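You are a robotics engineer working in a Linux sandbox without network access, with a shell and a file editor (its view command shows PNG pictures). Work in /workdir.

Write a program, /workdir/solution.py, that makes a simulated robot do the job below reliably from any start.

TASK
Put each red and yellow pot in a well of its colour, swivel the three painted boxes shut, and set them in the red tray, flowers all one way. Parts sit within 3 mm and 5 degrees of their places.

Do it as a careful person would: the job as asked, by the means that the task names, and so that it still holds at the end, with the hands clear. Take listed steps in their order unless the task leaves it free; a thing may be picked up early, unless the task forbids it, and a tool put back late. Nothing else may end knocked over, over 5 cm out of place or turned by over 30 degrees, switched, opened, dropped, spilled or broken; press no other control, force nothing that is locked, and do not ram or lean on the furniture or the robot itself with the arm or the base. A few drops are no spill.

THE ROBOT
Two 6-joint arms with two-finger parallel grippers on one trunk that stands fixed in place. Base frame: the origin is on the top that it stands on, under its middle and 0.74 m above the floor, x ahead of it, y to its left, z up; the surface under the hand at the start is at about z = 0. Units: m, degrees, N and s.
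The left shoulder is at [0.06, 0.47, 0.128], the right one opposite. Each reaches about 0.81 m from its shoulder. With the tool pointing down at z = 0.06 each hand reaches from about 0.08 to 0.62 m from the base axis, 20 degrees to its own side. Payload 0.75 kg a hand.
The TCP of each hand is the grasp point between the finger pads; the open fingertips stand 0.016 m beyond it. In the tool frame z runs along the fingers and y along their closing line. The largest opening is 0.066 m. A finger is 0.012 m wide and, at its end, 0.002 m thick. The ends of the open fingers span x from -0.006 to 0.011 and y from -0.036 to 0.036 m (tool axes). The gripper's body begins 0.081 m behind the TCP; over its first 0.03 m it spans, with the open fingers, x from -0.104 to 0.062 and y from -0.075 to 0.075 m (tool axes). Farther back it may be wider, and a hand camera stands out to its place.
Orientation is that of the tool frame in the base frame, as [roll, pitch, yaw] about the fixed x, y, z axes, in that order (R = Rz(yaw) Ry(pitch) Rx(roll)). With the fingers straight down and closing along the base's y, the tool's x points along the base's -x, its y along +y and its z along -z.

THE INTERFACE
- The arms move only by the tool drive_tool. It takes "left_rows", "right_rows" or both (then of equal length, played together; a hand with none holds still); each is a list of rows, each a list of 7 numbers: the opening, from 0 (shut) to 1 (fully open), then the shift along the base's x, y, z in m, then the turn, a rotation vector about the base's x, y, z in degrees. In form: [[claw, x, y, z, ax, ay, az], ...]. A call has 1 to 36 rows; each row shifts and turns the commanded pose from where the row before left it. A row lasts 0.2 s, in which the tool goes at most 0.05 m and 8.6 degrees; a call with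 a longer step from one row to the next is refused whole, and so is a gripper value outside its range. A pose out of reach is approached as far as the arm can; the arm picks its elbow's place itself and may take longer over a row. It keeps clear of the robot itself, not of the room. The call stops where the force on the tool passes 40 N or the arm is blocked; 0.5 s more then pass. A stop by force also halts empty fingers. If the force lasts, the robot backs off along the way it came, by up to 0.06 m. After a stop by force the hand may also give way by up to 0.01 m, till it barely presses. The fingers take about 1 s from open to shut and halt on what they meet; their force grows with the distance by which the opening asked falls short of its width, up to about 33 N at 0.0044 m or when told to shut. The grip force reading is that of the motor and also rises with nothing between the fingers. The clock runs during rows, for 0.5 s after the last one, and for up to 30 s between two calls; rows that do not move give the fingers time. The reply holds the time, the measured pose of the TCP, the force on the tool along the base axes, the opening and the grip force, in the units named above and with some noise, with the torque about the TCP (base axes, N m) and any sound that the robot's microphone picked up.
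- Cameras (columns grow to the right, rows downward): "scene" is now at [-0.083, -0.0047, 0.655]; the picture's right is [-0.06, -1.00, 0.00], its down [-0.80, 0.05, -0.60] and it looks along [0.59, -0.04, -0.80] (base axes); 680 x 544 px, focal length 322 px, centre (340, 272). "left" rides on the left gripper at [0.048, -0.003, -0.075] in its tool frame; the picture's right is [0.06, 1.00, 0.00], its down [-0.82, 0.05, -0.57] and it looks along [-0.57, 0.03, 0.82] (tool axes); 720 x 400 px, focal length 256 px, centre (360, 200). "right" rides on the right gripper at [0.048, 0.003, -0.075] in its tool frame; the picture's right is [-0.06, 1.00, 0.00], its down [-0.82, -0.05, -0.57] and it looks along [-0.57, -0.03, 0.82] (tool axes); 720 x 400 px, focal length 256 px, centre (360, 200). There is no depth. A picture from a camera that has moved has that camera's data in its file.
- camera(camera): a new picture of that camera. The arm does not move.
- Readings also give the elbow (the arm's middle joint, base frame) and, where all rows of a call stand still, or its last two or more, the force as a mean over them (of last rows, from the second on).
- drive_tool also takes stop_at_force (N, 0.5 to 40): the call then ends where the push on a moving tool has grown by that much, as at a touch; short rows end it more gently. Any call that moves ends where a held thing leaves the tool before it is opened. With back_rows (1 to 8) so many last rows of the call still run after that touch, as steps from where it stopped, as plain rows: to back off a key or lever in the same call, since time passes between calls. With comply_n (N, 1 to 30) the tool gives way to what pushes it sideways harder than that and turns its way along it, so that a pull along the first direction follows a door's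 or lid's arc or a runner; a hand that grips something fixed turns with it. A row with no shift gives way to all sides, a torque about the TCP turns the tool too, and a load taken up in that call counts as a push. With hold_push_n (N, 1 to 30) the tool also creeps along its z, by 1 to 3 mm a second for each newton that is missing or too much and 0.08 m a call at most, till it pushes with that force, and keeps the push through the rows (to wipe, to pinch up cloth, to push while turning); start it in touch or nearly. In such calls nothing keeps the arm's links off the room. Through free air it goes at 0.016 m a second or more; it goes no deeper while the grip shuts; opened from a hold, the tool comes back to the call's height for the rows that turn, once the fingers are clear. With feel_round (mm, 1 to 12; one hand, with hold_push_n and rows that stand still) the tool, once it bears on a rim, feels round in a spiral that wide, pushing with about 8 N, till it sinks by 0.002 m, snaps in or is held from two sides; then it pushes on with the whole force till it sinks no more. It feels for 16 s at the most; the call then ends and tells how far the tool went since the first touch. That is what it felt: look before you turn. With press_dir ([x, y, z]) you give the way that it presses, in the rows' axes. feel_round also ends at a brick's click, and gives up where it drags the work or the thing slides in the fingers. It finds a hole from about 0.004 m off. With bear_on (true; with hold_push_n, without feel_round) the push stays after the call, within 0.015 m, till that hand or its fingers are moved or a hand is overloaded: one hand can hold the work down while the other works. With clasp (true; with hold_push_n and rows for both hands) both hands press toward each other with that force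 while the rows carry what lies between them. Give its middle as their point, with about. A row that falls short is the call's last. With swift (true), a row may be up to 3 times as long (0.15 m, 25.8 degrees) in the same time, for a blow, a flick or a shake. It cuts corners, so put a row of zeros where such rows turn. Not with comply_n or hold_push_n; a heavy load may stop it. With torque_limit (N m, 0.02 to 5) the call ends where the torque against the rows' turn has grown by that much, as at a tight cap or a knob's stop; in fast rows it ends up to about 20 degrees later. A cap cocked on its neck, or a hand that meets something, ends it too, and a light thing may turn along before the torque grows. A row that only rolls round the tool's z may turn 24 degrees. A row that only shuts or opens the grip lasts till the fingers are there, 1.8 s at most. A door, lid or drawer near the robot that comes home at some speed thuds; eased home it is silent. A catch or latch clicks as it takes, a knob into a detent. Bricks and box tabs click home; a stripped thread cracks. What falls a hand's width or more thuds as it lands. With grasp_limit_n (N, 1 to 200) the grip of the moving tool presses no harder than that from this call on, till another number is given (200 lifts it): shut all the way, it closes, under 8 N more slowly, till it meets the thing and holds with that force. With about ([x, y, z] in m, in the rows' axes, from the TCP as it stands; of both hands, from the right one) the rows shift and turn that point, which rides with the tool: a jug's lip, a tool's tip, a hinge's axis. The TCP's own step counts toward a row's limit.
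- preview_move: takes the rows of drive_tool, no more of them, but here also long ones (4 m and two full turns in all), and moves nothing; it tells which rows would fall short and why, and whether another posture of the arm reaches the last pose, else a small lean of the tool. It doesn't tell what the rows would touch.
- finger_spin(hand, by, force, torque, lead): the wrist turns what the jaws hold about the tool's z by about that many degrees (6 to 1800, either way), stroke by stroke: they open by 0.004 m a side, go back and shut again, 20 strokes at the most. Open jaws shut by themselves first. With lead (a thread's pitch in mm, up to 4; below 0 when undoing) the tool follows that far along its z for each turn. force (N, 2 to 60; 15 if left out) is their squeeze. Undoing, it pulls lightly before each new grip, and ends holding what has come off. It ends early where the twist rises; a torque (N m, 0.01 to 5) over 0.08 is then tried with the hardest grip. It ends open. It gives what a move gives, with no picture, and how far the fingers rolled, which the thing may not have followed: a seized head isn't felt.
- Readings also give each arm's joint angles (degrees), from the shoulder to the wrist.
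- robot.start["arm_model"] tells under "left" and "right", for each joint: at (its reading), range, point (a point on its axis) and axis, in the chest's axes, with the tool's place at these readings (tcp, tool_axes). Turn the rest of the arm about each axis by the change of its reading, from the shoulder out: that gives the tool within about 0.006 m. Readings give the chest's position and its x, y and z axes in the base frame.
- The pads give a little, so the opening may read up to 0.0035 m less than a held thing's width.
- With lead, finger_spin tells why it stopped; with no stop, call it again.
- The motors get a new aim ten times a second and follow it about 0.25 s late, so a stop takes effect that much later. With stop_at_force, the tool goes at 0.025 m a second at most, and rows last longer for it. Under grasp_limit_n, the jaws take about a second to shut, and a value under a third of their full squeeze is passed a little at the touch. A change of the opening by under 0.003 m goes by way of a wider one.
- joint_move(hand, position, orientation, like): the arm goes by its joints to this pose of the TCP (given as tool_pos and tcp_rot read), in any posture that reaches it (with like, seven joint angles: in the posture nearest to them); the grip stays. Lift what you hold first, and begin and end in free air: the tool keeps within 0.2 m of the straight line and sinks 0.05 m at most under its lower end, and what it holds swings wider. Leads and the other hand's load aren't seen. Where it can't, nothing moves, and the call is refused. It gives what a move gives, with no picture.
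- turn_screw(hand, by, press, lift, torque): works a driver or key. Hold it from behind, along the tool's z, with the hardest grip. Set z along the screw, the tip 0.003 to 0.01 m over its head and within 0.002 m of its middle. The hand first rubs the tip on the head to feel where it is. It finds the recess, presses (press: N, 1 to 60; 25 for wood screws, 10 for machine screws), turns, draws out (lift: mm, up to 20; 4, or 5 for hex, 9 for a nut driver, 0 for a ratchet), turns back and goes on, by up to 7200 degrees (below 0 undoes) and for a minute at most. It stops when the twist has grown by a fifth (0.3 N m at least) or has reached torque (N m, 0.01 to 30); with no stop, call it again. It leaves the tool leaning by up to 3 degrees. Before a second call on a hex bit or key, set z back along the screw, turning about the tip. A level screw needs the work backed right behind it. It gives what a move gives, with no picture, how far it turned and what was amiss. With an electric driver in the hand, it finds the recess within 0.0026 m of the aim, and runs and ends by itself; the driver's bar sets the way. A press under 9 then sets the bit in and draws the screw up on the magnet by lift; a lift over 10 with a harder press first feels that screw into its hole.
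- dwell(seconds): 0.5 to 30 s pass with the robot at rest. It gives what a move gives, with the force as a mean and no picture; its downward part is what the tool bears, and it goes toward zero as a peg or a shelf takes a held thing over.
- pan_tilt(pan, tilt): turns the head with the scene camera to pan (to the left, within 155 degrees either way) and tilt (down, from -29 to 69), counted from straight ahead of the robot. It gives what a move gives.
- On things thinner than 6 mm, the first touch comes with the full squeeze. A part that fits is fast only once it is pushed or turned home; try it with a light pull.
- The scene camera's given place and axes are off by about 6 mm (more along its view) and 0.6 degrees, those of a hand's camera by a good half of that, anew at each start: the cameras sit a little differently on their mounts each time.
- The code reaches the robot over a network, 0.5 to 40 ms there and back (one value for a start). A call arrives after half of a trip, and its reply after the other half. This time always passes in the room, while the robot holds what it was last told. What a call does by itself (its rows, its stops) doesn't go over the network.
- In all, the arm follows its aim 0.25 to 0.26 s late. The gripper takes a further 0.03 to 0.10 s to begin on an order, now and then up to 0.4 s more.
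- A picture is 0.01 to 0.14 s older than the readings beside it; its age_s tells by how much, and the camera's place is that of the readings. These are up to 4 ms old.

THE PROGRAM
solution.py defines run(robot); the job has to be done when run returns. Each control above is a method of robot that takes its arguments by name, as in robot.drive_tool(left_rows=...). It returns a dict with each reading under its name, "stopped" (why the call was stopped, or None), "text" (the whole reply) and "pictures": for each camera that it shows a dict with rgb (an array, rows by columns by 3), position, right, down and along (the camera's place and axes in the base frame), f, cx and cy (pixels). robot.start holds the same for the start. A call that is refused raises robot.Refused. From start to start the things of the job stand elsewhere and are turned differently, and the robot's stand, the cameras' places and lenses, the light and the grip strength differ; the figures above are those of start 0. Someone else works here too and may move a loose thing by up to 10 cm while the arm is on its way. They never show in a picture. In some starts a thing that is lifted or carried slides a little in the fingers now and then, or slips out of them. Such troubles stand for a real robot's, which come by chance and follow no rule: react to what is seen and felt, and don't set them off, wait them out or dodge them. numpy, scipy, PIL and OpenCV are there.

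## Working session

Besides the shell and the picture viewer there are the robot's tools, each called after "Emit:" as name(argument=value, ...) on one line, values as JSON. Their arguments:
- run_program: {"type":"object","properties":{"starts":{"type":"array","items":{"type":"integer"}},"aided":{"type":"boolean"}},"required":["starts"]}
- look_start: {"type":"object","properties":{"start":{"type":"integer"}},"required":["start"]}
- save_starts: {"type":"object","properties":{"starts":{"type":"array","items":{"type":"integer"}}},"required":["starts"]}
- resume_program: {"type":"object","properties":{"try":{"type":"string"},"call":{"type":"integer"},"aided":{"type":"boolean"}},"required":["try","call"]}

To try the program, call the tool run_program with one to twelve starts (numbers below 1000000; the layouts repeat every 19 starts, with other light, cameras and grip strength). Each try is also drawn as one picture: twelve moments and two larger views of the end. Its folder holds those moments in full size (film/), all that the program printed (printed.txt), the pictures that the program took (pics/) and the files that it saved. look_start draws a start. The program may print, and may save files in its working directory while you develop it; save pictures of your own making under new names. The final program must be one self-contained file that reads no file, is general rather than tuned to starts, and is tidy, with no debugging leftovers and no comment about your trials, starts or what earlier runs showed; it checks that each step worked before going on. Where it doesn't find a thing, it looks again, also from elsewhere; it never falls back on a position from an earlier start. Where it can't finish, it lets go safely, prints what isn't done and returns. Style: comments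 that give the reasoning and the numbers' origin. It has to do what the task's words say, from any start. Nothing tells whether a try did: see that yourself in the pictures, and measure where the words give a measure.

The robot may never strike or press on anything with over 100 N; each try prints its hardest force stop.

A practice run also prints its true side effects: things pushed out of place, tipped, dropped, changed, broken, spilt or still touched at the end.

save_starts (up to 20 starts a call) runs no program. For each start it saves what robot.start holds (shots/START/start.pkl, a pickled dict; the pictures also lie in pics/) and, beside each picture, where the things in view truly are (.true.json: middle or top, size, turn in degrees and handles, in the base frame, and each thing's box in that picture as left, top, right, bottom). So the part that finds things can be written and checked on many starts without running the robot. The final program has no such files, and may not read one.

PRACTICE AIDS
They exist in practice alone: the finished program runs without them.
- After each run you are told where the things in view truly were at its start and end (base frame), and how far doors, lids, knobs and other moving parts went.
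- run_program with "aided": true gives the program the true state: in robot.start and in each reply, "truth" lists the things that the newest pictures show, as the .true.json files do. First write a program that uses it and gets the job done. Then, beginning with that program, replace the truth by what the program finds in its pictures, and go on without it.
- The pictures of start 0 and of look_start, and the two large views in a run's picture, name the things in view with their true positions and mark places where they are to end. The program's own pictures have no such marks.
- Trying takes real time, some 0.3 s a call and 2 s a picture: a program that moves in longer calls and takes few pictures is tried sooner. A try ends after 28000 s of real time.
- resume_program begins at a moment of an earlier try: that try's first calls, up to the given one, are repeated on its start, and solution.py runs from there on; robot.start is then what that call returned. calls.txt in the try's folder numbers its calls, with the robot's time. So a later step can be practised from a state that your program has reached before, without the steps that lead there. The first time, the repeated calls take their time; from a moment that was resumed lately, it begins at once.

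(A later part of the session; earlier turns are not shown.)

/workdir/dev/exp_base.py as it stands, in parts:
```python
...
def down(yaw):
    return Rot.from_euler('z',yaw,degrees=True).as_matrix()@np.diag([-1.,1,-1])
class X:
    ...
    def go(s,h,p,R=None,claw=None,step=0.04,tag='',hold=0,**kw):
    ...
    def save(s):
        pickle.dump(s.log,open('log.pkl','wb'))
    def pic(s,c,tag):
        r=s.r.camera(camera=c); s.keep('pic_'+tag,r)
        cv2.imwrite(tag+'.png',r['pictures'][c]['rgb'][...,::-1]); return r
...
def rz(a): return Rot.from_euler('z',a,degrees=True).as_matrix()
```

View /workdir/v/a.png

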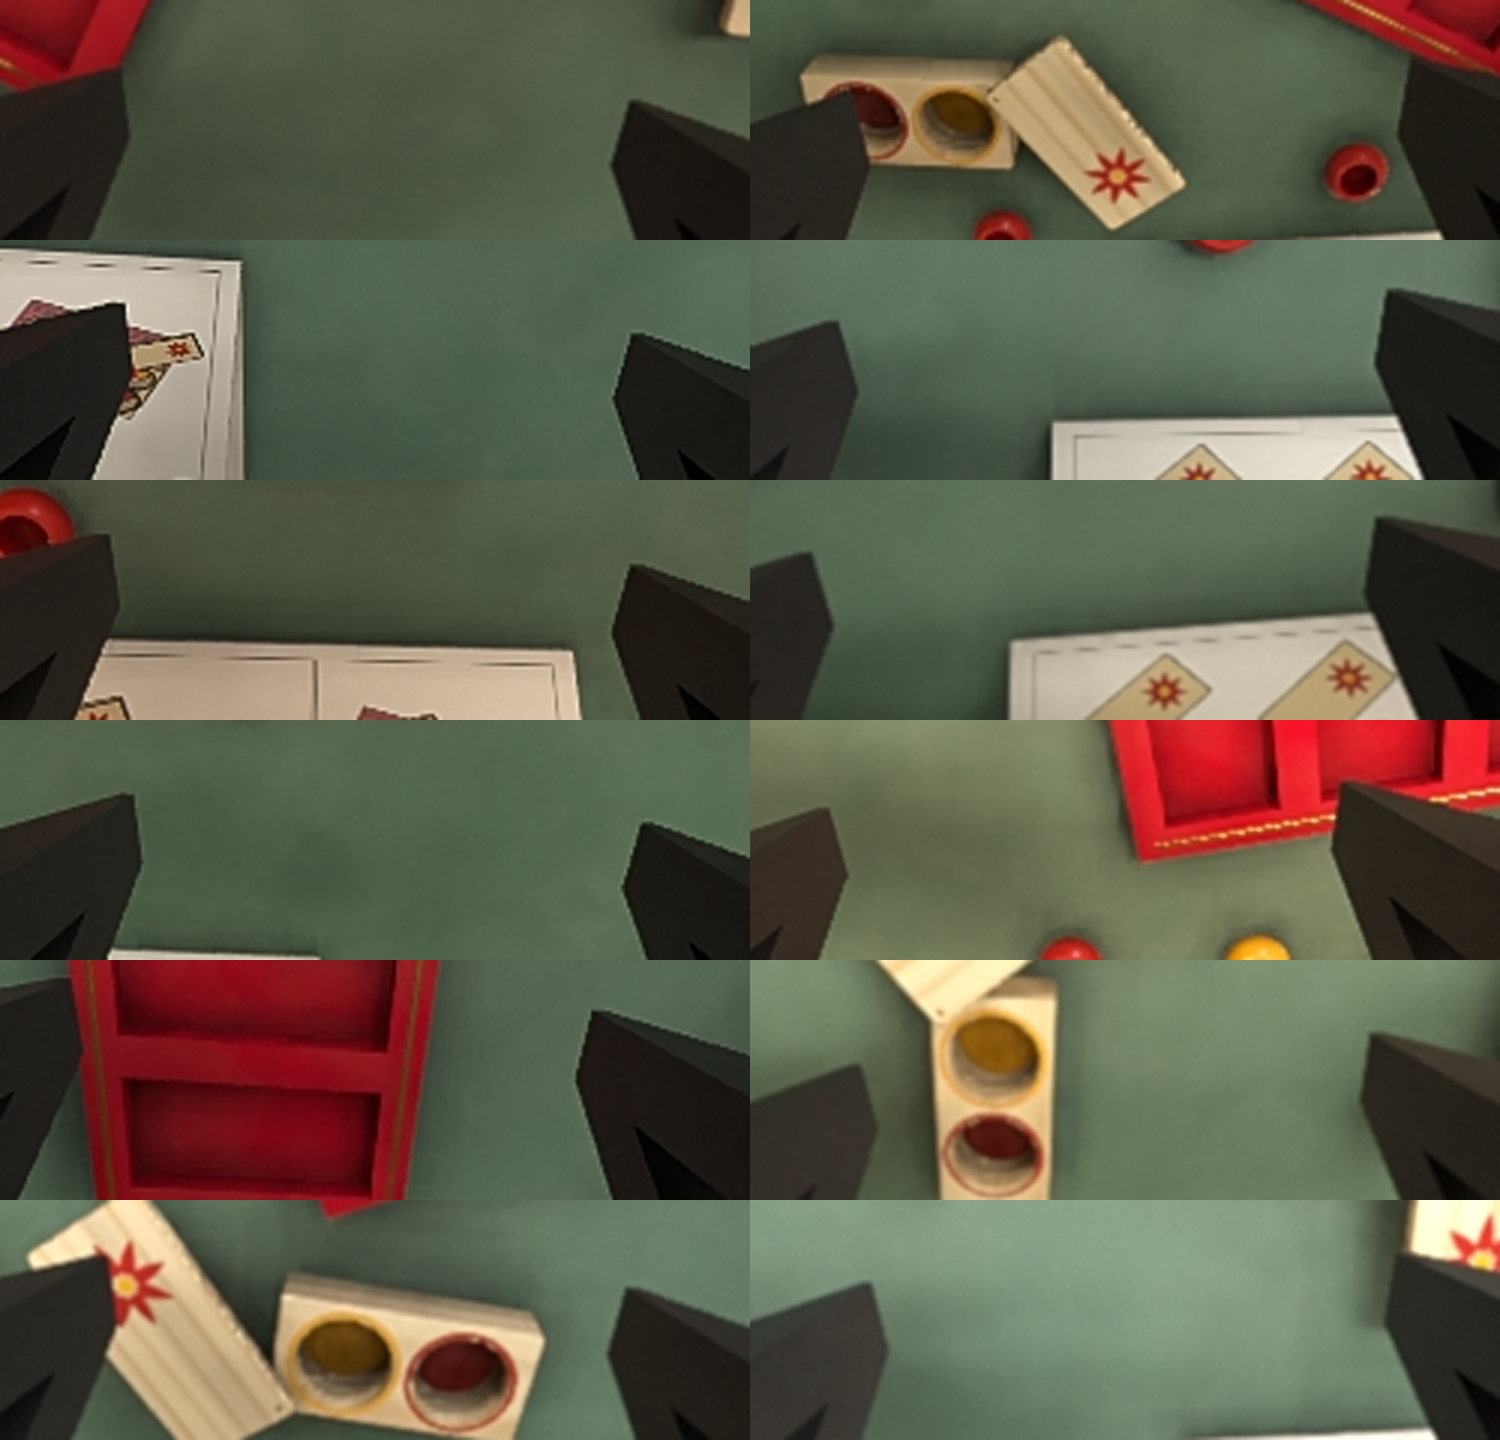

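```bash
cd /workdir; cat > dev/tips.py <<'E'
import pickle,json,cv2,numpy as np
from scipy.spatial.transform import Rotation as Rot
from scipy.optimize import least_squares
from scipy.ndimage import map_coordinates
np.set_printoptions(precision=4,suppress=True,linewidth=160)
def corners(im,side):
    g=im.astype(float).max(2); 
    x0,x1=(235,310) if side<0 else (415,490)
    sub=g[125:215,x0:x1]
    ref=np.median(g[180:195,(235 if side<0 else 470):(250 if side<0 else 485)])
    m=(sub<ref*1.0+22).astype('u1')
    m=cv2.morphologyEx(m,cv2.MORPH_OPEN,np.ones((3,3)))
    ys,xs=np.nonzero(m); xs=xs+x0; ys=ys+125
    a=np.argmax(-side*xs*0.6-ys); 
    b=np.argmax(-side*xs+0.1*ys)
    A=np.array([xs[a],ys[a]],float);B=np.array([xs[b],ys[b]],float)
    def line(P,Q):
        t=np.linspace(0.15,0.85,20)[:,None]; pts=P+(Q-P)*t; d=(Q-P)/np.linalg.norm(Q-P); n=np.array([d[1],-d[0]])
        s=np.linspace(-3,3,25); pr=map_coordinates(g,[pts[:,1:2]+s*n[1],pts[:,0:1]+s*n[0]],order=1)
        gr=np.abs(np.diff(pr,axis=1))**2; o=(gr*(s[1:]+s[:-1])/2).sum(1)/gr.sum(1)
        e=pts+o[:,None]*n; vx,vy,cx,cy=cv2.fitLine(e.astype('f4'),cv2.DIST_L1,0,.01,.01).ravel()
        return np.cross([cx,cy,1],[cx+vx,cy+vy,1])
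    T=np.array([side*30,8.]);U=np.array([side*10,28.])
    for it in range(3):
        l0=line(A+T,A);l1=line(A,B);l2=line(B,B+U)
        A=np.cross(l0,l1);A=A[:2]/A[2];B=np.cross(l1,l2);B=B[:2]/B[2]
        d=np.array([l0[1],-l0[0]]);T=d/d[0]*side*30; d=np.array([l2[1],-l2[0]]);U=d/d[1]*28
    return A,B,A+T,B+U
for h in ['left','right']:
  out=[]
  for i in range(19):
    S=pickle.load(open(f'shots/{i}/start.pkl','rb')); p=S['pictures'][h]
    R=Rot.from_euler('xyz',S[h+'_tcp_rot'],degrees=True).as_matrix(); t=np.array(S[h+'_tool_pos'])
    C=R.T@(p['position']-t); Rc=np.array([p['right'],p['down'],p['along']])@R
    if i<3: print(h,C,Rc.ravel(),p['f'],S[h+'_opening'])
    try: c=[corners(p['rgb'],s) for s in(-1,1)]
    except Exception as e: print(e);continue
    c=np.array(c).reshape(-1,2)
    d=np.c_[(c-[360,200])/p['f'],np.ones(8)]@Rc
    y=np.repeat([-1,1],4)*S[h+'_opening']/2
    # width-scaled points: choose depth so that the pair is one opening apart
    k=S[h+'_opening']/ (d[4:,1]/d[4:,2]-d[:4,1]/d[:4,2])
    P=C+d/d[:,2:3]*np.r_[k,k][:,None]
    out.append(P*1000); 
    print(i,(P[[0,4,1,5]]*1000).round(1).ravel())
  print(np.median(out,0).round(2)); print(np.std(out,0).round(2))
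E
python3 dev/tips.py
```

```text
left [ 0.047  -0.0038 -0.0741] [ 0.0596  0.9983 -0.0011 -0.8175  0.048  -0.574  -0.573   0.035   0.8189] 255.5 0.0661
0 [ 10.4 -29.    7.9  21.3  37.1   7.9  -5.9 -32.9  20.5  -3.1  33.2  20.5]
left [ 0.0493 -0.0032 -0.0746] [ 0.0614  0.9981 -0.0009 -0.8171  0.0498 -0.5744 -0.5732  0.0359  0.8185] 255.5 0.0661
1 [  9.1 -31.8  16.    9.4  34.3  16.  -33.5 -26.6  28.7  -7.8  39.5  28.7]
left [ 0.0471 -0.0035 -0.0741] [ 0.0588  0.9983 -0.0009 -0.8167  0.0476 -0.5752 -0.5742  0.0345  0.818 ] 255.5 0.066
2 [  8.5 -33.4  14.9   8.8  32.6  14.9 -13.8 -25.7  33.4 -11.7  40.3  33.4]
3 [  7.8 -29.8  17.5   7.6  36.   17.5  -2.6 -29.7  17.6  -2.9  36.1  17.6]
4 [ 12.9 -35.9  17.3  13.2  30.   17.3  -7.5 -32.9  26.6  -1.5  33.   26.6]
5 [ 10.3 -33.1  17.1  10.   32.8  17.1   0.  -33.2  16.9  -0.3  32.7  16.9]
6 [ 14.6 -32.1   5.   23.   33.7   5.  -31.4 -24.1  38.4 -13.4  41.7  38.4]
7 [  5.8 -35.1  21.4   5.4  31.   21.4  -4.7 -35.1  21.7  -5.2  31.   21.7]
8 [ 13.8 -29.7   8.   21.9  36.4   8.   -0.2 -32.9  17.8  -1.9  33.2  17.8]
9 [  7.7 -32.1  21.8   6.6  34.   21.8  -3.3 -32.1  21.8  -3.6  34.   21.8]
10 [ 10.5 -40.4  -2.1  18.3  25.7  -2.1  -6.5 -39.2   0.7   8.3  26.9   0.7]
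11 [  9.5 -32.1  21.3   9.4  33.8  21.3  -0.4 -31.9  21.9  -1.   34.   21.9]
12 [ 13.  -33.2  15.9  12.7  33.   15.9   0.9 -33.2  16.2   1.2  33.   16.2]
13 [  8.4 -33.9  16.2   8.1  31.8  16.2  -1.5 -33.9  16.   -1.9  31.8  16. ]
14 [  3.  -36.3  21.    2.8  29.9  21.   -7.5 -36.2  21.4  -7.6  30.   21.4]
15 [  8.3 -35.4  16.9   8.2  30.6  16.9  -2.3 -35.3  17.1  -2.4  30.7  17.1]
16 [ 11.2 -36.   14.7  10.5  30.1  14.7 -17.5 -24.6  42.7  -6.7  41.5  42.7]
17 [  9.4 -33.7  16.3   8.9  32.3  16.3  -1.3 -33.9  15.9  -1.2  32.1  15.9]
18 [ 15.1 -30.1   2.5  25.8  35.7   2.5 -15.4 -25.6  21.   -3.2  40.2  21. ]
[[  9.54 -33.17  16.17]
 [ -4.74 -32.86  21.  ]
 [ 17.21 -33.83  -8.06]
 [ -7.56 -33.03   4.48]
 [  9.4   32.84  16.17]
 [ -2.9   33.18  21.  ]
 [ 17.88  32.17  -8.06]
 [ -5.81  33.07   4.48]]
[[2.97 2.74 6.58]
 [9.82 4.16 9.01]
 [1.95 2.19 3.82]
 [8.59 3.77 6.87]
 [6.41 2.7  6.58]
 [4.63 4.12 9.01]
 [4.34 2.15 3.82]
 [4.46 3.72 6.87]]
right [ 0.0474  0.0024 -0.0749] [-0.0595  0.9982  0.0004 -0.8173 -0.0484 -0.5742 -0.5732 -0.0346  0.8187] 255.5 0.066
0 [  7.8 -28.6  14.6   7.9  37.4  14.6  -0.8 -28.5  19.4 -17.7  37.5  19.4]
right [ 0.0486  0.0027 -0.0745] [-0.0597  0.9982  0.0001 -0.8182 -0.0489 -0.5728 -0.5719 -0.0344  0.8197] 255.5 0.0659
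1 [ 12.2 -32.8  12.   12.3  33.1  12.    1.9 -32.8  12.1   1.7  33.1  12.1]
right [ 0.0477  0.0027 -0.0745] [-0.0614  0.9982 -0.0009 -0.8166 -0.0507 -0.575  -0.5741 -0.0345  0.8181] 255.5 0.0661
2 [ 13.1 -35.   10.2  14.2  31.1  10.2   2.7 -35.1  10.4   3.1  31.   10.4]
3 [  8.8 -36.6  17.4   8.4  29.5  17.4  -1.6 -36.9  17.9  -1.9  29.2  17.9]
4 [  0.1 -26.5  32.7  -1.4  39.5  32.7 -21.6 -28.4  27.2 -10.6  37.6  27.2]
5 [  9.6 -30.2  15.6   9.5  35.8  15.6  -0.8 -30.2  15.6  -0.5  35.8  15.6]
6 [ 14.  -30.4  14.3  15.   35.5  14.3   3.6 -30.5  14.5   3.6  35.4  14.5]
7 [nan nan nan nan nan nan nan nan nan nan nan nan]
8 [  5.2 -33.8  19.3  13.6  32.   19.3  -1.9 -31.1  12.6  -6.3  34.7  12.6]
9 [-10.9 -27.9  35.8   5.5  38.1  35.8 -11.8 -27.2  38.6 -11.2  38.8  38.6]
10 [ 10.3 -32.4  12.5  10.6  33.6  12.5  -0.4 -32.6  12.7   0.3  33.4  12.7]
11 [  9.8 -29.6  12.4  14.7  36.3  12.4  -1.1 -30.1  14.   -0.   35.8  14. ]
12 [  7.7 -33.8  20.    8.3  32.4  20.   -3.  -33.7  20.7  -2.9  32.5  20.7]
13 [  7.5 -32.9  14.7   7.9  33.1  14.7 -18.8 -31.7  19.3  -4.5  34.3  19.3]
14 [ 19.1 -34.9   6.1  13.5  31.    6.1  -0.4 -32.2  14.7  -1.3  33.7  14.7]
15 [  6.4 -33.8  20.    5.9  32.1  20.   -4.  -34.   20.1  -4.5  31.9  20.1]
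16 [ -8.  -27.   45.3  -3.7  39.2  45.3 -11.5 -28.1  41.9 -15.4  38.1  41.9]
17 [  9.  -31.8  17.6   8.8  34.5  17.6  -2.8 -33.   20.9 -12.2  33.3  20.9]
18 [ 20.9 -28.7  11.    7.9  37.3  11.  -14.  -25.1  20.5  -8.6  40.9  20.5]
[[nan nan nan]
 [nan nan nan]
 [nan nan nan]
 [nan nan nan]
 [nan nan nan]
 [nan nan nan]
 [nan nan nan]
 [nan nan nan]]
[[nan nan nan]
 [nan nan nan]
 [nan nan nan]
 [nan nan nan]
 [nan nan nan]
 [nan nan nan]
 [nan nan nan]
 [nan nan nan]]/workdir/dev/tips.py:20: RuntimeWarning: invalid value encountered in divide
  gr=np.abs(np.diff(pr,axis=1))**2; o=(gr*(s[1:]+s[:-1])/2).sum(1)/gr.sum(1)
/workdir/dev/tips.py:26: RuntimeWarning: invalid value encountered in divide
  A=np.cross(l0,l1);A=A[:2]/A[2];B=np.cross(l1,l2);B=B[:2]/B[2]
/workdir/dev/tips.py:27: RuntimeWarning: invalid value encountered in divide
  d=np.array([l0[1],-l0[0]]);T=d/d[0]*side*30; d=np.array([l2[1],-l2[0]]);U=d/d[1]*28
```

```bash
cd /workdir/dev; cat > kin.py <<'E'
class Chain:
    """Kinematics of one arm, from the joint axes that the robot reports."""

    def __init__(self, model, chest):
        real = [0, 1, 3, 4, 5, 6]                       # the third of the seven joints is a dummy
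        self.at = np.radians(np.array(model["at"])[real])
        self.range = np.radians(np.array(model["range"])[real])
        self.points = np.array(model["point"])[real] + chest
        self.axes = np.array([unit(model["axis"][i]) for i in real])
        self.tcp = np.array(model["tcp"]) + chest
        self.tool = Rotation.from_matrix(np.array(model["tool_axes"]).T).as_matrix()
        self.shoulder = self.points[1]

    def links(self, q):
        """Tool position and rotation, and every joint's point and axis, at joint angles q."""
        turns = Rotation.from_rotvec(self.axes * (q - self.at)[:, None]).as_matrix()
        R, t, points, axes = np.eye(3), np.zeros(3), [], []
        for turn, point, axis in zip(turns, self.points, self.axes):
            points.append(R @ point + t)
            axes.append(R @ axis)
            t = t + R @ (point - turn @ point)
            R = R @ turn
        return R @ self.tcp + t, R @ self.tool, np.array(points), np.array(axes)

    def forward(self, q):
        return self.links(q)[:2]

    def jacobian(self, q):
        p, _, points, axes = self.links(q)
        return np.vstack([np.cross(axes, p - points).T, axes.T])

    def inverse(self, p, R, q):
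        """Joint angles nearest to q for this tool pose (damped Newton steps), or None."""
        q = np.array(q, float)
        for _ in range(40):
            at, turned, points, axes = self.links(q)
            miss = np.r_[p - at, rotvec(R @ turned.T)]
            if np.abs(miss).max() < 2e-6:
                return q
            J = np.vstack([np.cross(axes, at - points).T, axes.T])
            step = np.linalg.solve(J.T @ J + 1e-6 * np.eye(6), J.T @ miss)
            q += step * min(1.0, 0.5 / np.abs(step).max())
        return None
E
cat > head.py <<'E'
import numpy as np, cv2, pickle, time
from scipy.spatial.transform import Rotation
def unit(v):
    v = np.asarray(v, float)
    return v / np.linalg.norm(v)
def rotvec(R): return Rotation.from_matrix(R).as_rotvec()
E
cat head.py kin.py exp_base.py > ../solution.py; cat >> ../solution.py <<'E'
def run(robot):
    x=X(robot); rng=np.random.default_rng(int(robot.start['left_tool_pos'][0]*1e4))
    ch={h:Chain(robot.start['arm_model'][h],np.array(robot.start['chest position'])) for h in('left','right')}
    for h,o in(('left','right'),('right','left')):
        sg=1 if h=='left' else -1
        x.go(o,[0.25,-sg*0.40,0.25],down(sg*20),tag='park')
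        x.go(h,[0.25,sg*0.25,0.2],down(-sg*40),tag='home')
        x.pic('scene','scene_'+h)
        T=[t for t in x.last['truth'] if ('pine' in t['name'] or 'tray' in t['name']) and np.linalg.norm(np.array(t['centre'][:2])-[0.06,sg*0.47])<0.52]
        n=0; psi0=None
        for t in T:
            for k in range(14//len(T)+1):
                c=np.array(t['centre']); z=rng.uniform(0.07,0.15)+(0.04 if 'tray' in t['name'] else 0)
                phi=np.degrees(np.arctan2(c[1]-sg*.47,c[0]-.06)); psi=rng.uniform(-130,130)
                if c[0]>0.4: psi=rng.choice([-1,1])*rng.uniform(70,130)-phi; psi=np.clip(psi,-150,150)
                p=np.r_[c[:2]+rng.uniform(-.015,.015,2),z]
                p[:2]+=rz(phi+psi)[:2,0]*0.01
                p[0]=min(p[0],0.42)
                y0=np.degrees(np.arctan2(-x.cmd[h][1][1,0],-x.cmd[h][1][0,0])); p0=x.cmd[h][0]
                f0=np.degrees(np.arctan2(p0[1]-sg*.47,p0[0]-.06)); s0=(y0-f0+180)%360-180
                if abs(phi+psi-f0-s0)>150: x.go(h,(p+p0)/2+[0,0,.02],down((phi+psi+f0+s0)/2),tag='mid')
                x.go(h,p,down(phi+psi),tag='m'); x.pic(h,f'{h}{n}'); n+=1
                if k%2==0:
                    x.go(h,p+rng.uniform(-.012,.012,3),down(phi+psi+rng.uniform(-4,4)),tag='m'); x.pic(h,f'{h}{n}'); n+=1
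        p=x.cmd[h][0].copy(); R=x.cmd[h][1]
        for k in range(25):
            x.go(h,p+rng.uniform(-.01,.01,3),Rot.from_rotvec(rng.uniform(-2.5,2.5,3),degrees=True).as_matrix()@R,tag='small',hold=int(k%2))
    x.go('left',[0.25,0.40,0.25],down(-20),tag='park')
    x.save()
E
```

```text
(no output)
```

Emit:
run_program(starts=[3,16,8], aided=true)

```text
start 3: the program ran to its end; ended at 149 s after 157 calls; force stops 0; side effects: none; picture: runs/005_start3/film.png
truly, at the start (base frame, m): red gift tray middle [0.322, 0.072, 0.008], turned -79.0 degrees; painted pine box middle [0.142, 0.178, 0.013], turned 20.0 degrees; yellow pot middle [0.491, 0.111, 0.009], turned -1.0 degrees; red pot middle [0.381, -0.271, 0.009], turned -11.0 degrees; painted pine box middle [0.338, 0.307, 0.013], turned 89.0 degrees; yellow pot middle [0.469, 0.038, 0.009], turned -31.0 degrees; red pot middle [0.472, -0.057, 0.009], turned -58.0 degrees; painted pine box middle [0.124, -0.148, 0.013], turned 55.0 degrees; yellow pot middle [0.142, 0.05, 0.009], turned -96.0 degrees; red pot middle [0.217, -0.153, 0.009], turned -128.0 degrees; painted swivel lid middle [0.334, 0.218, 0.03], turned to 130.0 degrees (shut 0.0, open 135.0); painted swivel lid middle [0.058, 0.15, 0.03], turned to 130.0 degrees (shut 0.0, open 135.0); painted swivel lid middle [0.072, -0.219, 0.03], turned to 130.0 degrees (shut 0.0, open 135.0); gift set leaflet middle [0.634, 0.063, 0.133], turned -91.0 degrees; brass top nut middle [0.298, -0.38, 0.023], turned -90.0 degrees
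truly, at the end (base frame, m): red gift tray middle [0.322, 0.072, 0.008], turned -79.0 degrees; painted pine box middle [0.142, 0.178, 0.013], turned 20.0 degrees; yellow pot middle [0.491, 0.111, 0.009], turned -1.0 degrees; red pot middle [0.381, -0.271, 0.009], turned -11.0 degrees; painted pine box middle [0.338, 0.307, 0.013], turned 89.0 degrees; yellow pot middle [0.469, 0.038, 0.009], turned -31.0 degrees; red pot middle [0.472, -0.057, 0.009], turned -58.0 degrees; painted pine box middle [0.124, -0.148, 0.013], turned 55.0 degrees; yellow pot middle [0.142, 0.05, 0.009], turned -96.0 degrees; red pot middle [0.217, -0.153, 0.009], turned -128.0 degrees; painted swivel lid middle [0.072, -0.219, 0.03], turned to 130.0 degrees (shut 0.0, open 135.0); brass top nut middle [0.298, -0.38, 0.023], turned -90.0 degrees; painted swivel lid middle [0.334, 0.218, 0.03], turned to 130.0 degrees (shut 0.0, open 135.0); green bead middle [0.293, -0.455, 0.028], turned -90.0 degrees; painted swivel lid middle [0.058, 0.15, 0.03], turned to 130.0 degrees (shut 0.0, open 135.0); short lamp arm middle [0.388, -0.465, 0.012], turned -88.0 degrees
truly, parts that move: painted swivel lid turns from 0 (shut) to 135 (open) degrees: 130 at the start, 130 to 130 on the way, 130 at the end; painted swivel lid turns from 0 (shut) to 135 (open) degrees: 130 at the start, 130 to 130 on the way, 130 at the end; painted swivel lid turns from 0 (shut) to 135 (open) degrees: 130 at the start, 130 to 130 on the way, 130 at the end; painted swivel lid turns from 0 (shut) to 135 (open) degrees: 130 at the start, 130 to 130 on the way, 130 at the end
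ne [] 0.6s
small right t 129.9 err [-0.5 -2.3  3.6] [ 0.1 -0.3 -0.2] F [0.6, 2.9, 0.1] op 0.0661 0.0 None [] 0.6s
small right t 130.9 err [ 0.2 -6.8  7.6] [ 0.8  0.1 -0. ] F [0.0, -1.7, 0.0] op 0.0661 0.0 None [] 0.6s
small right t 131.6 err [ 1.4 -4.   4. ] [ 0.1 -0.2  0.1] F [0.4, 3.4, 0.6] op 0.0661 0.2 None [] 0.5s
small right t 132.5 err [-3.8 -7.2  5.3] [ 0.3  0.1 -0.1] F [-1.5, -2.6, -1.3] op 0.0661 0.0 None [] 1.3s
small right t 133.4 err [ 0.4 -5.9  1.8] [-0.   0.2  0. ] F [0.4, -0.3, -1.5] op 0.0661 0.2 None [] 0.5s
small right t 134.3 err [-0.4 -4.   4.6] [0.1 0.1 0.1] F [1.4, 3.3, 0.9] op 0.0661 0.0 None [] 0.5s
small right t 135.0 err [-2.2 -6.9  0.6] [-0.2 -0.1 -0.1] F [-1.1, -0.4, -1.7] op 0.0661 0.2 None [] 0.5s
small right t 136.0 err [-0.1 -7.3  5.4] [ 0.5 -0.5  0. ] F [-0.3, -2.9, -0.7] op 0.0661 0.1 None [] 0.6s
small right t 136.7 err [-2.1 -2.5  3.8] [ 0.1  0.3 -0.3] F [0.9, 3.2, 1.1] op 0.0661 0.1 None [] 0.6s
small right t 137.6 err [-0.9 -2.9  4. ] [0.  0.1 0.3] F [1.1, 3.5, 0.3] op 0.0661 0.0 None [] 0.6s
small right t 138.4 err [ 2.  -3.5  4.5] [ 0.5 -0.1 -0.6] F [0.9, 2.6, 0.3] op 0.0661 0.0 None [] 0.5s
small right t 139.3 err [ 0.4 -5.8  5. ] [0.4 0.3 0.3] F [0.0, 0.1, -0.6] op 0.0661 0.0 None [] 0.6s
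small right t 140.0 err [-1.5 -8.5  5.5] [ 0.3 -0.1 -0.4] F [-1.0, -3.1, -0.7] op 0.0661 0.1 None [] 1.1s
small right t 141.0 err [ 0.9 -3.7  9.8] [ 1.2 -0.2  0.2] F [0.7, -0.2, 2.0] op 0.0661 0.0 None [] 0.6s
small right t 141.7 err [ 1.6 -7.5  6.1] [ 0.4 -0.1 -0.6] F [-0.7, -2.3, -0.4] op 0.0661 0.0 None [] 0.5s
small right t 142.7 err [-2.  -3.4  5.1] [-0.2  0.2  0.5] F [0.2, 3.3, 0.1] op 0.0661 0.0 None [] 0.7s
small right t 143.5 err [ 0.1 -8.2  3.2] [0.2 0.1 0. ] F [-0.1, -0.9, -1.0] op 0.0661 0.0 None [] 0.6s
small right t 144.4 err [-1.1 -3.6  5.1] [ 0.1 -0.1  0.6] F [-0.7, 2.6, 1.1] op 0.0661 0.0 None [] 0.5s
small right t 145.2 err [-1.9 -7.7  4.9] [ 0.4 -0.2 -0.2] F [-0.6, -2.8, -0.6] op 0.0661 0.0 None [] 0.5s
small right t 146.1 err [ 1.1 -5.1  3.5] [0.1 0.3 0.1] F [0.9, 0.8, -1.1] op 0.0661 0.1 None [] 0.6s
small right t 146.8 err [ 0.9 -4.6  5.5] [ 0.1 -0.1 -0.1] F [1.6, 3.2, -0.4] op 0.0661 0.1 None [] 0.5s
small right t 147.8 err [-2.7 -8.5  5.5] [ 0.  -0.1 -0.2] F [-0.6, -3.0, -0.6] op 0.0661 0.1 None [] 1.0s
small right t 148.5 err [-2.  -2.7 11. ] [ 1.1 -0.3  0.6] F [0.1, 0.3, 1.3] op 0.0661 0.1 None [] 0.5s
park left t 149.2 err [-0.6 -0.5  3. ] [-0.8  0.2 -0.4] F [0.4, -0.8, -0.5] op 0.0658 0.1 None [] 0.4s

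start 16: the program ran to its end; ended at 151 s after 156 calls; force stops 0; side effects: none; picture: runs/005_start16/film.png
truly, at the start (base frame, m): red gift tray middle [0.346, 0.064, 0.008], turned -91.0 degrees; painted pine box middle [0.258, 0.306, 0.013], turned -13.0 degrees; yellow pot middle [0.468, -0.11, 0.009], turned 109.0 degrees; red pot middle [0.24, 0.031, 0.009], turned -93.0 degrees; painted pine box middle [0.434, 0.29, 0.013], turned -161.0 degrees; yellow pot middle [0.14, 0.085, 0.009], turned -47.0 degrees; red pot middle [0.265, -0.286, 0.009], turned 155.0 degrees; painted pine box middle [0.374, -0.155, 0.013], turned 116.0 degrees; yellow pot middle [0.215, -0.032, 0.009], turned 15.0 degrees; red pot middle [0.277, -0.104, 0.009], turned -169.0 degrees; painted swivel lid middle [0.411, -0.236, 0.03], turned to 130.0 degrees (shut 0.0, open 135.0); painted swivel lid middle [0.172, 0.329, 0.03], turned to 130.0 degrees (shut 0.0, open 135.0); painted swivel lid middle [0.518, 0.317, 0.03], turned to 130.0 degrees (shut 0.0, open 135.0); gift set leaflet middle [0.622, 0.026, 0.133], turned -87.0 degrees; brass top nut middle [0.298, -0.43, 0.023], turned -90.0 degrees; green bead middle [0.293, -0.505, 0.028], turned -90.0 degrees
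truly, at the end (base frame, m): red gift tray middle [0.346, 0.064, 0.008], turned -91.0 degrees; painted pine box middle [0.258, 0.306, 0.013], turned -13.0 degrees; yellow pot middle [0.468, -0.11, 0.009], turned 109.0 degrees; red pot middle [0.24, 0.031, 0.009], turned -93.0 degrees; painted pine box middle [0.434, 0.29, 0.013], turned -161.0 degrees; yellow pot middle [0.14, 0.085, 0.009], turned -47.0 degrees; red pot middle [0.265, -0.286, 0.009], turned 155.0 degrees; painted pine box middle [0.374, -0.155, 0.013], turned 116.0 degrees; yellow pot middle [0.215, -0.032, 0.009], turned 15.0 degrees; red pot middle [0.277, -0.104, 0.009], turned -169.0 degrees; painted swivel lid middle [0.411, -0.236, 0.03], turned to 130.0 degrees (shut 0.0, open 135.0); painted swivel lid middle [0.172, 0.329, 0.03], turned to 130.0 degrees (shut 0.0, open 135.0); gift set leaflet middle [0.622, 0.026, 0.133], turned -87.0 degrees; brass top nut middle [0.298, -0.43, 0.023], turned -90.0 degrees; painted swivel lid middle [0.518, 0.317, 0.03], turned to 130.0 degrees (shut 0.0, open 135.0); green bead middle [0.293, -0.505, 0.028], turned -90.0 degrees
truly, parts that move: painted swivel lid turns from 0 (shut) to 135 (open) degrees: 130 at the start, 130 to 130 on the way, 130 at the end; painted swivel lid turns from 0 (shut) to 135 (open) degrees: 130 at the start, 130 to 130 on the way, 130 at the end; painted swivel lid turns from 0 (shut) to 135 (open) degrees: 130 at the start, 130 to 130 on the way, 130 at the end; painted swivel lid turns from 0 (shut) to 135 (open) degrees: 130 at the start, 130 to 130 on the way, 130 at the end
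mall right t 132.0 err [-2.8 -1.3 -4. ] [-0.7  2.1  0.4] F [2.6, 3.5, 0.3] op 0.0662 0.1 None [] 0.5s
small right t 132.9 err [-3.3 -5.5  0.5] [-0.1  2.  -0.2] F [-2.7, -3.7, -1.1] op 0.0662 0.0 None [] 0.7s
small right t 133.7 err [-3.8 -4.3  0.9] [-0.5  1.6 -0.3] F [-2.1, -2.2, -0.2] op 0.0662 0.1 None [] 1.1s
small right t 134.6 err [-0.3 -3.4 -6.4] [-0.4  2.3 -0. ] F [3.4, 2.0, 1.1] op 0.0662 0.1 None [] 0.5s
small right t 135.3 err [-4.3 -3.3 -0.2] [0.1 2.  0.2] F [-2.8, -2.4, -1.6] op 0.0662 0.2 None [] 0.5s
small right t 136.3 err [-3.2 -3.5 -1.6] [-0.5  1.7 -0. ] F [-2.8, -3.8, -0.7] op 0.0662 0.1 None [] 0.6s
small right t 137.0 err [ 0.5 -2.2 -7. ] [-0.4  2.6  0.2] F [2.7, 4.5, 0.0] op 0.0662 0.1 None [] 0.6s
small right t 137.9 err [-3.7 -5.  -1. ] [-0.1  1.8 -0.1] F [-4.3, -3.3, -0.7] op 0.0662 0.2 None [] 0.7s
small right t 138.7 err [-1.7 -3.7  1.1] [ 0.4  1.5 -0.2] F [-1.6, -1.3, 0.4] op 0.0662 0.0 None [] 0.5s
small right t 139.6 err [-1.8 -0.9  0.4] [ 0.1  1.2 -0.2] F [0.9, 0.6, 1.0] op 0.0662 0.1 None [] 0.6s
small right t 140.4 err [-2.5 -0.7 -7. ] [-0.7  2.5  0.1] F [4.1, 3.4, 0.4] op 0.0662 0.0 None [] 0.6s
small right t 141.4 err [-0.1 -3.4 -6. ] [-0.6  2.3 -0.5] F [2.0, 2.5, -0.1] op 0.0662 0.1 None [] 1.2s
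small right t 142.1 err [-4.2 -3.7  0.4] [-0.1  1.6  0.7] F [-3.7, -2.4, -0.6] op 0.0662 0.1 None [] 0.5s
small right t 143.1 err [-1.2 -5.  -2.9] [-0.4  2.3  0. ] F [-0.8, -1.7, -0.1] op 0.0662 0.0 None [] 0.6s
small right t 143.8 err [-2.2 -0.  -4.5] [-0.6  2.5 -0.1] F [2.6, 3.7, -0.2] op 0.0662 0.1 None [] 0.6s
small right t 144.7 err [-4.6 -3.2  0.8] [-0.1  2.   0.2] F [-3.5, -3.5, -0.3] op 0.0662 0.1 None [] 0.6s
small right t 145.4 err [ 0.5 -2.2 -4.5] [-0.6  2.6 -0.5] F [4.2, 3.3, 1.3] op 0.0662 0.0 None [] 0.4s
small right t 146.4 err [-1.1 -3.7  0.1] [-0.3  1.7 -0.1] F [-0.7, -1.7, -0.9] op 0.0662 0.0 None [] 0.5s
small right t 147.1 err [-1.5 -4.4  1.1] [-0.   2.1 -0. ] F [-2.2, -4.2, -0.9] op 0.0662 0.0 None [] 0.5s
small right t 148.1 err [-1.  -2.  -5.1] [-0.8  2.5 -0.6] F [3.5, 3.8, 0.3] op 0.0662 0.0 None [] 0.5s
small right t 148.8 err [-2.7 -0.1 -4.7] [-0.7  2.  -0. ] F [3.6, 3.5, -0.2] op 0.0662 0.1 None [] 0.9s
small right t 149.7 err [-4.3 -2.3 -9.7] [-1.2  2.5  0.3] F [0.7, 0.4, -2.1] op 0.0662 0.1 None [] 0.5s
small right t 150.5 err [-0.9 -1.8 -1.4] [-0.2  2.4  0.2] F [2.1, 2.8, 1.0] op 0.0662 0.0 None [] 0.5s
park left t 151.2 err [0.4 0.7 6.6] [-1.   0.5 -0.1] F [0.2, -0.2, 0.0] op 0.0661 0.0 None [] 0.4s

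start 8: the program ran to its end; ended at 148 s after 154 calls; force stops 0; side effects: none; picture: runs/005_start8/film.png
truly, at the start (base frame, m): red gift tray middle [0.384, 0.144, 0.008], turned -72.0 degrees; painted pine box middle [0.207, 0.298, 0.013], turned -175.0 degrees; yellow pot middle [0.09, -0.082, 0.009], turned -177.0 degrees; red pot middle [0.252, 0.121, 0.009], turned -95.0 degrees; painted pine box middle [0.344, 0.434, 0.013], turned -29.0 degrees; yellow pot middle [0.15, 0.09, 0.009], turned 16.0 degrees; red pot middle [0.189, -0.079, 0.009], turned 153.0 degrees; painted pine box middle [0.288, -0.094, 0.013], turned -24.0 degrees; yellow pot middle [0.364, -0.236, 0.009], turned -65.0 degrees; red pot middle [0.226, -0.277, 0.009], turned -176.0 degrees; painted swivel lid middle [0.209, -0.055, 0.03], turned to 130.0 degrees (shut 0.0, open 135.0); painted swivel lid middle [0.295, 0.304, 0.03], turned to 130.0 degrees (shut 0.0, open 135.0); painted swivel lid middle [0.268, 0.479, 0.03], turned to 130.0 degrees (shut 0.0, open 135.0); brass top nut middle [0.298, -0.33, 0.023], turned -90.0 degrees; gift set leaflet middle [0.635, 0.12, 0.133], turned -90.0 degrees; green bead middle [0.293, -0.405, 0.028], turned -90.0 degrees
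truly, at the end (base frame, m): red gift tray middle [0.381, 0.049, 0.008], turned -68.0 degrees; painted pine box middle [0.207, 0.298, 0.013], turned -175.0 degrees; yellow pot middle [0.09, -0.082, 0.009], turned -177.0 degrees; red pot middle [0.252, 0.121, 0.009], turned -95.0 degrees; painted pine box middle [0.344, 0.434, 0.013], turned -29.0 degrees; yellow pot middle [0.15, 0.09, 0.009], turned 16.0 degrees; red pot middle [0.189, -0.079, 0.009], turned 153.0 degrees; painted pine box middle [0.288, -0.094, 0.013], turned -24.0 degrees; yellow pot middle [0.364, -0.236, 0.009], turned -65.0 degrees; red pot middle [0.226, -0.277, 0.009], turned -176.0 degrees; painted swivel lid middle [0.209, -0.055, 0.03], turned to 130.0 degrees (shut 0.0, open 135.0); painted swivel lid middle [0.268, 0.479, 0.03], turned to 130.0 degrees (shut 0.0, open 135.0); painted swivel lid middle [0.295, 0.304, 0.03], turned to 130.0 degrees (shut 0.0, open 135.0); brass top nut middle [0.298, -0.33, 0.023], turned -90.0 degrees; green bead middle [0.293, -0.405, 0.028], turned -90.0 degrees; short lamp arm middle [0.388, -0.415, 0.012], turned -88.0 degrees
truly, parts that move: painted swivel lid turns from 0 (shut) to 135 (open) degrees: 130 at the start, 130 to 130 on the way, 130 at the end; painted swivel lid turns from 0 (shut) to 135 (open) degrees: 130 at the start, 130 to 130 on the way, 130 at the end; painted swivel lid turns from 0 (shut) to 135 (open) degrees: 130 at the start, 130 to 130 on the way, 130 at the end; painted swivel lid turns from 0 (shut) to 135 (open) degrees: 130 at the start, 130 to 130 on the way, 130 at the end
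 None [] 0.5s
small right t 129.7 err [ 1.2 -3.3 -0.5] [-0.5  1.4 -0.1] F [3.0, 3.5, -0.8] op 0.0658 0.1 None [] 0.4s
small right t 130.6 err [-2.2 -4.8 -5.9] [-0.9  1.8  0.1] F [0.3, -0.2, -1.6] op 0.0658 0.1 None [] 0.5s
small right t 131.3 err [ 0.9 -3.5 -0.4] [0.1 1.7 0.1] F [0.3, 1.3, -1.3] op 0.0658 0.1 None [] 0.4s
small right t 132.2 err [-1.3 -0.4 -1.3] [-0.3  1.4  0.6] F [2.0, 3.2, 0.3] op 0.0658 0.0 None [] 0.4s
small right t 132.9 err [ 2.  -4.6  1.5] [-0.   1.2 -0.4] F [-0.6, -2.4, -1.6] op 0.0658 0.2 None [] 0.4s
small right t 133.8 err [-0.3 -3.7  3.3] [0.1 1.2 0.1] F [-1.7, -2.6, -0.6] op 0.0658 0.0 None [] 0.6s
small right t 134.5 err [ 3.1 -0.2  6. ] [ 0.6  1.  -0.7] F [0.6, 0.9, 0.8] op 0.0658 0.1 None [] 0.9s
small right t 135.4 err [-1.2 -0.3 -3.2] [-0.4  1.2 -0. ] F [1.2, 3.1, -1.5] op 0.0658 0.1 None [] 0.6s
small right t 136.1 err [-1.7 -0.2  0.4] [0.  1.5 0.3] F [1.8, 3.0, 0.2] op 0.0658 0.0 None [] 0.5s
small right t 137.0 err [ 1.3 -4.1  3.5] [0.2 0.9 0.1] F [-1.3, -3.4, -0.5] op 0.0658 0.1 None [] 0.5s
small right t 137.7 err [-0.1 -4.6  4.1] [ 0.5  1.7 -0.6] F [-1.8, -4.1, -1.0] op 0.0658 0.0 None [] 0.5s
small right t 138.6 err [-0.9 -0.5 -1.7] [-0.5  1.3  0.3] F [0.8, 3.8, 0.0] op 0.0658 0.0 None [] 0.5s
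small right t 139.4 err [ 2.2 -1.9 -0.3] [-0.2  1.6  0.1] F [2.0, 3.7, 0.1] op 0.0658 0.0 None [] 0.5s
small right t 140.3 err [-3.4 -3.3  1.4] [-0.1  1.6 -0.1] F [-0.2, -1.2, -1.8] op 0.0658 0.1 None [] 0.5s
small right t 141.1 err [ 0.1 -6.   5.8] [0.6 1.2 0.1] F [-0.7, -2.9, -1.5] op 0.0658 0.0 None [] 0.6s
small right t 141.9 err [ 1.2 -3.7 -0.1] [-0.5  1.3 -0.1] F [2.9, 3.7, 0.4] op 0.0658 0.0 None [] 1.1s
small right t 142.7 err [-1.4 -4.5  4.9] [ 0.6  1.2 -0.3] F [-2.5, -3.5, -0.6] op 0.0658 0.1 None [] 0.5s
small right t 143.6 err [-0.5 -0.7 -1.4] [-0.1  1.6  0.6] F [2.8, 3.9, -0.1] op 0.0658 0.1 None [] 0.6s
small right t 144.3 err [ 0.5 -6.  -2.2] [-0.1  1.5 -0.4] F [-0.9, -1.5, -1.2] op 0.0658 0.1 None [] 0.5s
small right t 145.2 err [-0.9 -4.   4.1] [0.3 1.  0. ] F [-2.3, -2.7, -1.0] op 0.0658 0.0 None [] 0.6s
small right t 145.9 err [ 2.2 -4.7 -4.9] [-0.7  1.7 -0.7] F [0.3, 0.4, -2.0] op 0.0658 0.2 None [] 0.5s
small right t 146.8 err [ 0.  -0.2 -1. ] [-0.2  1.6  0.1] F [2.8, 4.0, 0.3] op 0.0658 0.1 None [] 0.5s
small right t 147.5 err [ 1.6 -5.2  6.7] [0.6 1.1 0.1] F [-0.2, -1.3, 0.9] op 0.0658 0.0 None [] 0.4s
park left t 148.2 err [-1.1  0.3  2.7] [-0.7  0.1  0.2] F [0.0, -0.6, 0.5] op 0.0661 0.1 None [] 0.4s
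```

```bash
cd /workdir/dev; cat > fric.py <<'E'
exec(open('head.py').read()); exec(open('kin.py').read())
np.set_printoptions(precision=2,suppress=True,linewidth=170)
import matplotlib
E
python3 -c "import matplotlib" ; cat > fric.py <<'E'
exec(open('head.py').read()); exec(open('kin.py').read())
np.set_printoptions(precision=2,suppress=True,linewidth=170)
real=[0,1,3,4,5,6]
img=np.full((6*200,6*250,3),255,'u1'); col=0
for s in (3,16,8):
  log=pickle.load(open(f'../runs/005_start{s}/log.pkl','rb')); S=log[0][1]
  for h in('left','right'):
    ch=Chain(S['arm_model'][h],np.array(S['chest position']))
    prev=None; D=[]; fk=[]
    for tag,r,cmd in log[1:]:
        if tag.startswith('pic'): continue
        qr=np.radians(np.array(r[h+'_joint angles'])[real])
        p=np.array(r[h+'_tool_pos']);R=Rotation.from_euler('xyz',r[h+'_tcp_rot'],degrees=True).as_matrix()
        q=ch.inverse(p,R,qr); qc=ch.inverse(*cmd[h],qr)
        if q is None or qc is None: continue
        fk.append(np.degrees(q-qr))
        if prev is not None and np.abs(qc-prev[1]).max()>1e-3: D.append(np.r_[np.degrees(q-prev[0]),np.degrees(qc-q),tag=='small'])
        prev=(q,qc)
    D=np.array(D); print(s,h,'ik-read',np.mean(fk,0),np.std(fk,0))
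    for j in range(6):
        for d in D:
            cv2.circle(img,(int(col*250+125+np.clip(d[j],-3,3)*40),int(j*200+100-np.clip(d[6+j],-2.4,2.4)*40)),2,(0,0,255) if d[12] else (255,0,0),-1)
        cv2.rectangle(img,(col*250,j*200),(col*250+250,j*200+200),(0,0,0)); cv2.line(img,(col*250,j*200+100),(col*250+250,j*200+100),(200,200,200))
    col+=1
cv2.imwrite('../v/a.png',img)
E
python3 fric.py
```

```text
3 left ik-read [-0.01 -0.05  0.01  0.    0.02 -0.02] [0.03 0.04 0.05 0.03 0.05 0.05]
3 right ik-read [ 0.01  0.01 -0.06  0.01  0.05  0.03] [0.03 0.04 0.04 0.03 0.04 0.05]
16 left ik-read [ 0.01 -0.01  0.02  0.   -0.    0.01] [0.04 0.04 0.05 0.03 0.05 0.04]
16 right ik-read [-0.02 -0.06  0.11 -0.   -0.03 -0.03] [0.04 0.04 0.05 0.04 0.04 0.05]
8 left ik-read [ 0.01 -0.01 -0.   -0.01  0.01  0.03] [0.04 0.04 0.04 0.03 0.04 0.06]
8 right ik-read [ 0.03 -0.   -0.    0.    0.03  0.01] [0.05 0.04 0.05 0.04 0.05 0.06]Traceback (most recent call last):
  File "<string>", line 1, in <module>
    import matplotlib
ModuleNotFoundError: No module named 'matplotlib'
```

View /workdir/v/a.png

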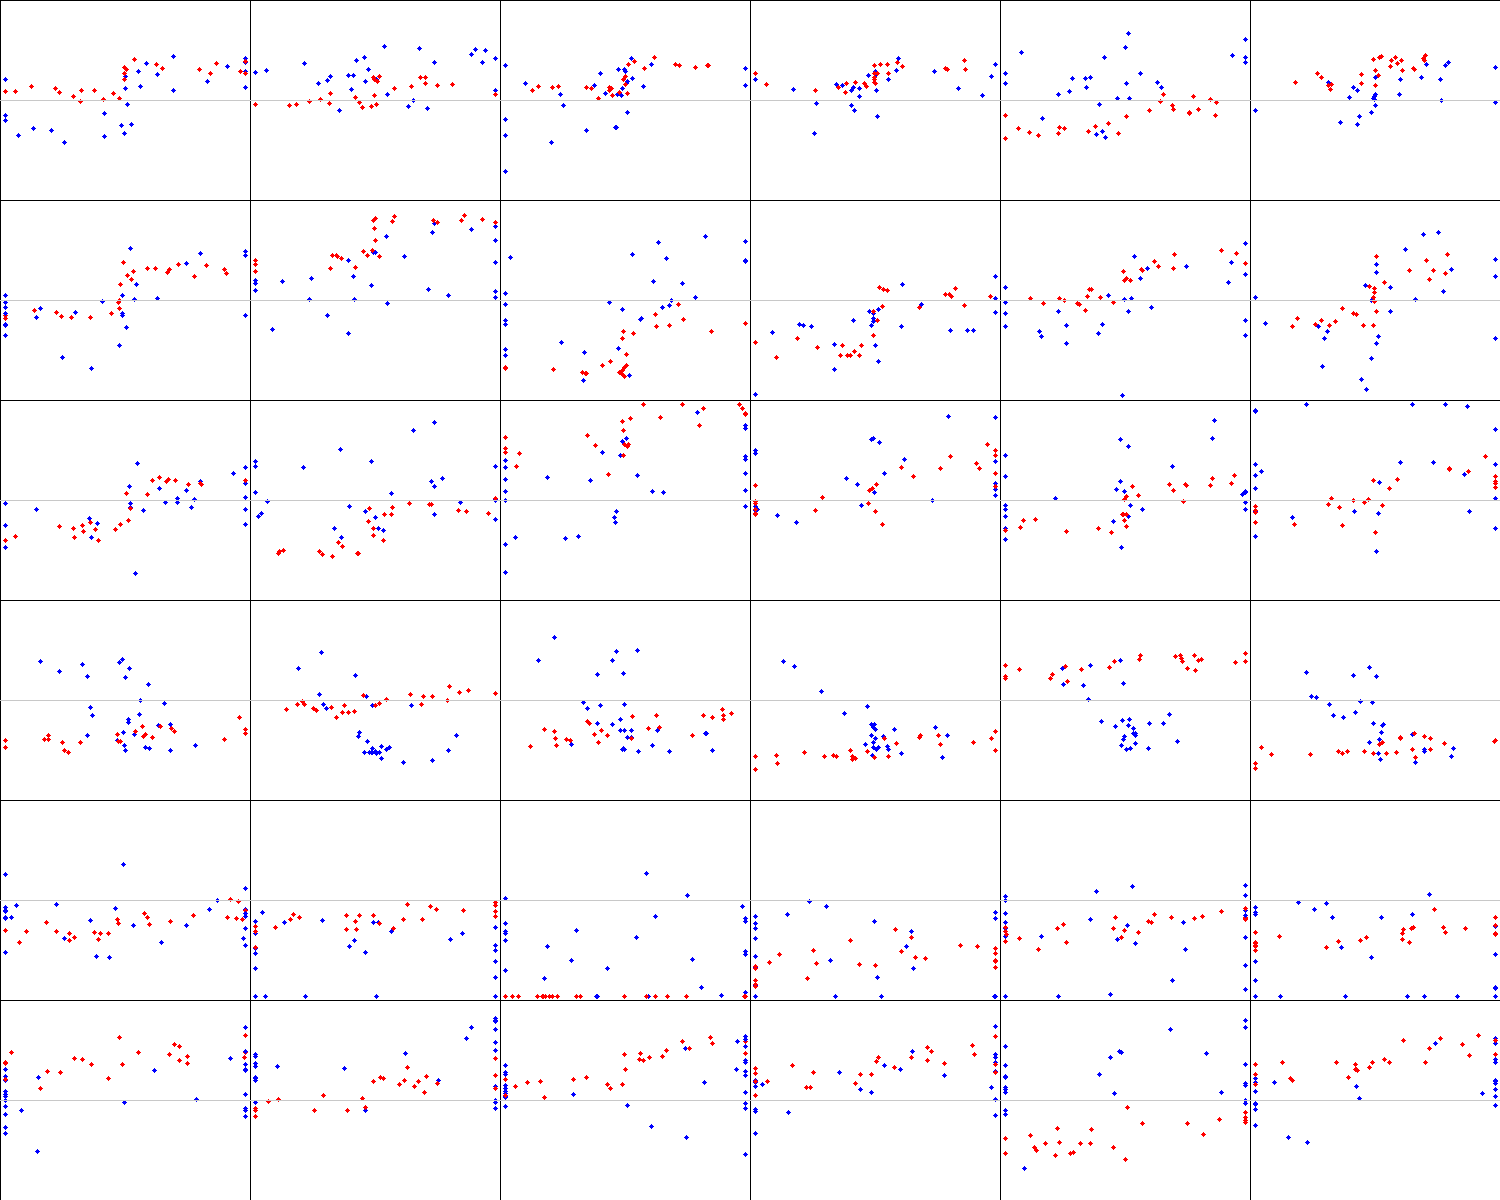

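```bash
cd /workdir/dev; cat > head.py <<'E'
import numpy as np, cv2, pickle, time
from scipy.spatial.transform import Rotation
from scipy.ndimage import map_coordinates
from scipy.optimize import least_squares
def unit(v):
    v = np.asarray(v, float)
    return v / np.linalg.norm(v)
def rotvec(R): return Rotation.from_matrix(R).as_rotvec()
def turn(w): return Rotation.from_rotvec(w).as_matrix()
def rz(a):
    c, s = np.cos(a), np.sin(a)
    return np.array([[c, -s, 0.0], [s, c, 0.0], [0.0, 0.0, 1.0]])
def wrap(a): return (a + np.pi) % (2 * np.pi) - np.pi
E
cat > lab.py <<'E'
OTHER, TABLE, WOOD, RED, YELLOW, DARK, WHITE = range(7)


def classify(rgb):
    """Colour class of every pixel. The green table is the white balance and the exposure meter."""
    soft = cv2.GaussianBlur(rgb, (0, 0), 0.6) + 6.0
    u, v = np.log(soft[..., 0] / soft[..., 1]), np.log(soft[..., 2] / soft[..., 1])
    green = (u < -0.02) & (u > -0.35) & (v < -0.08) & (v > -0.42) & (soft[..., 1] > 50)
    if green.mean() > 0.02:
        u0, v0, level = np.median(u[green]), np.median(v[green]), np.median(soft[..., 1][green])
    else:
        u0, v0, level = -0.14, -0.22, 110.0
    u, v, light = u - u0, v - v0, soft.max(2) / level
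    label = np.full(u.shape, OTHER, np.uint8)
    label[(u > 0.11) & (v < 0.06) & (light > 0.45)] = WOOD
    label[(u > 0.05) & (v >= 0.06) & (light > 1.1)] = WHITE
    label[(u > 0.05) & (v >= 0.02) & (light < 0.7)] = DARK
    label[light < 0.22] = DARK
    label[(np.abs(u + 0.01) <= 0.11) & (np.abs(v) < 0.11) & (light >= 0.22)] = TABLE
    label[(u > 0.2) & (v < -0.42)] = YELLOW
    label[(u > 0.72) & (v > -0.55 + 0.0 * u)] = RED
    label[u > 1.0] = RED
    return label
E
cat > labshow.py <<'E'
exec(open('head.py').read()); exec(open('lab.py').read())
PAL=np.array([(255,0,255),(60,140,60),(120,180,230),(0,0,220),(0,230,255),(20,20,20),(255,255,255)],'u1')
import sys
fs=sys.argv[1:]
rows=[]
for f in fs:
    im=cv2.imread(f); l=PAL[classify(im[...,::-1].astype('f4'))]
    if im.shape[0]>400: im=im[90:490];l=l[90:490]; im=np.pad(im,((0,0),(0,40),(0,0)));l=np.pad(l,((0,0),(0,40),(0,0)))
    rows.append(np.hstack([im,l]))
cv2.imwrite('../v/a.png',np.vstack(rows))
E
python3 labshow.py ../runs/003_start0/{c3,e}.png ../runs/005_start8/{right3,scene_left}.png
```

```text
(no output)
```

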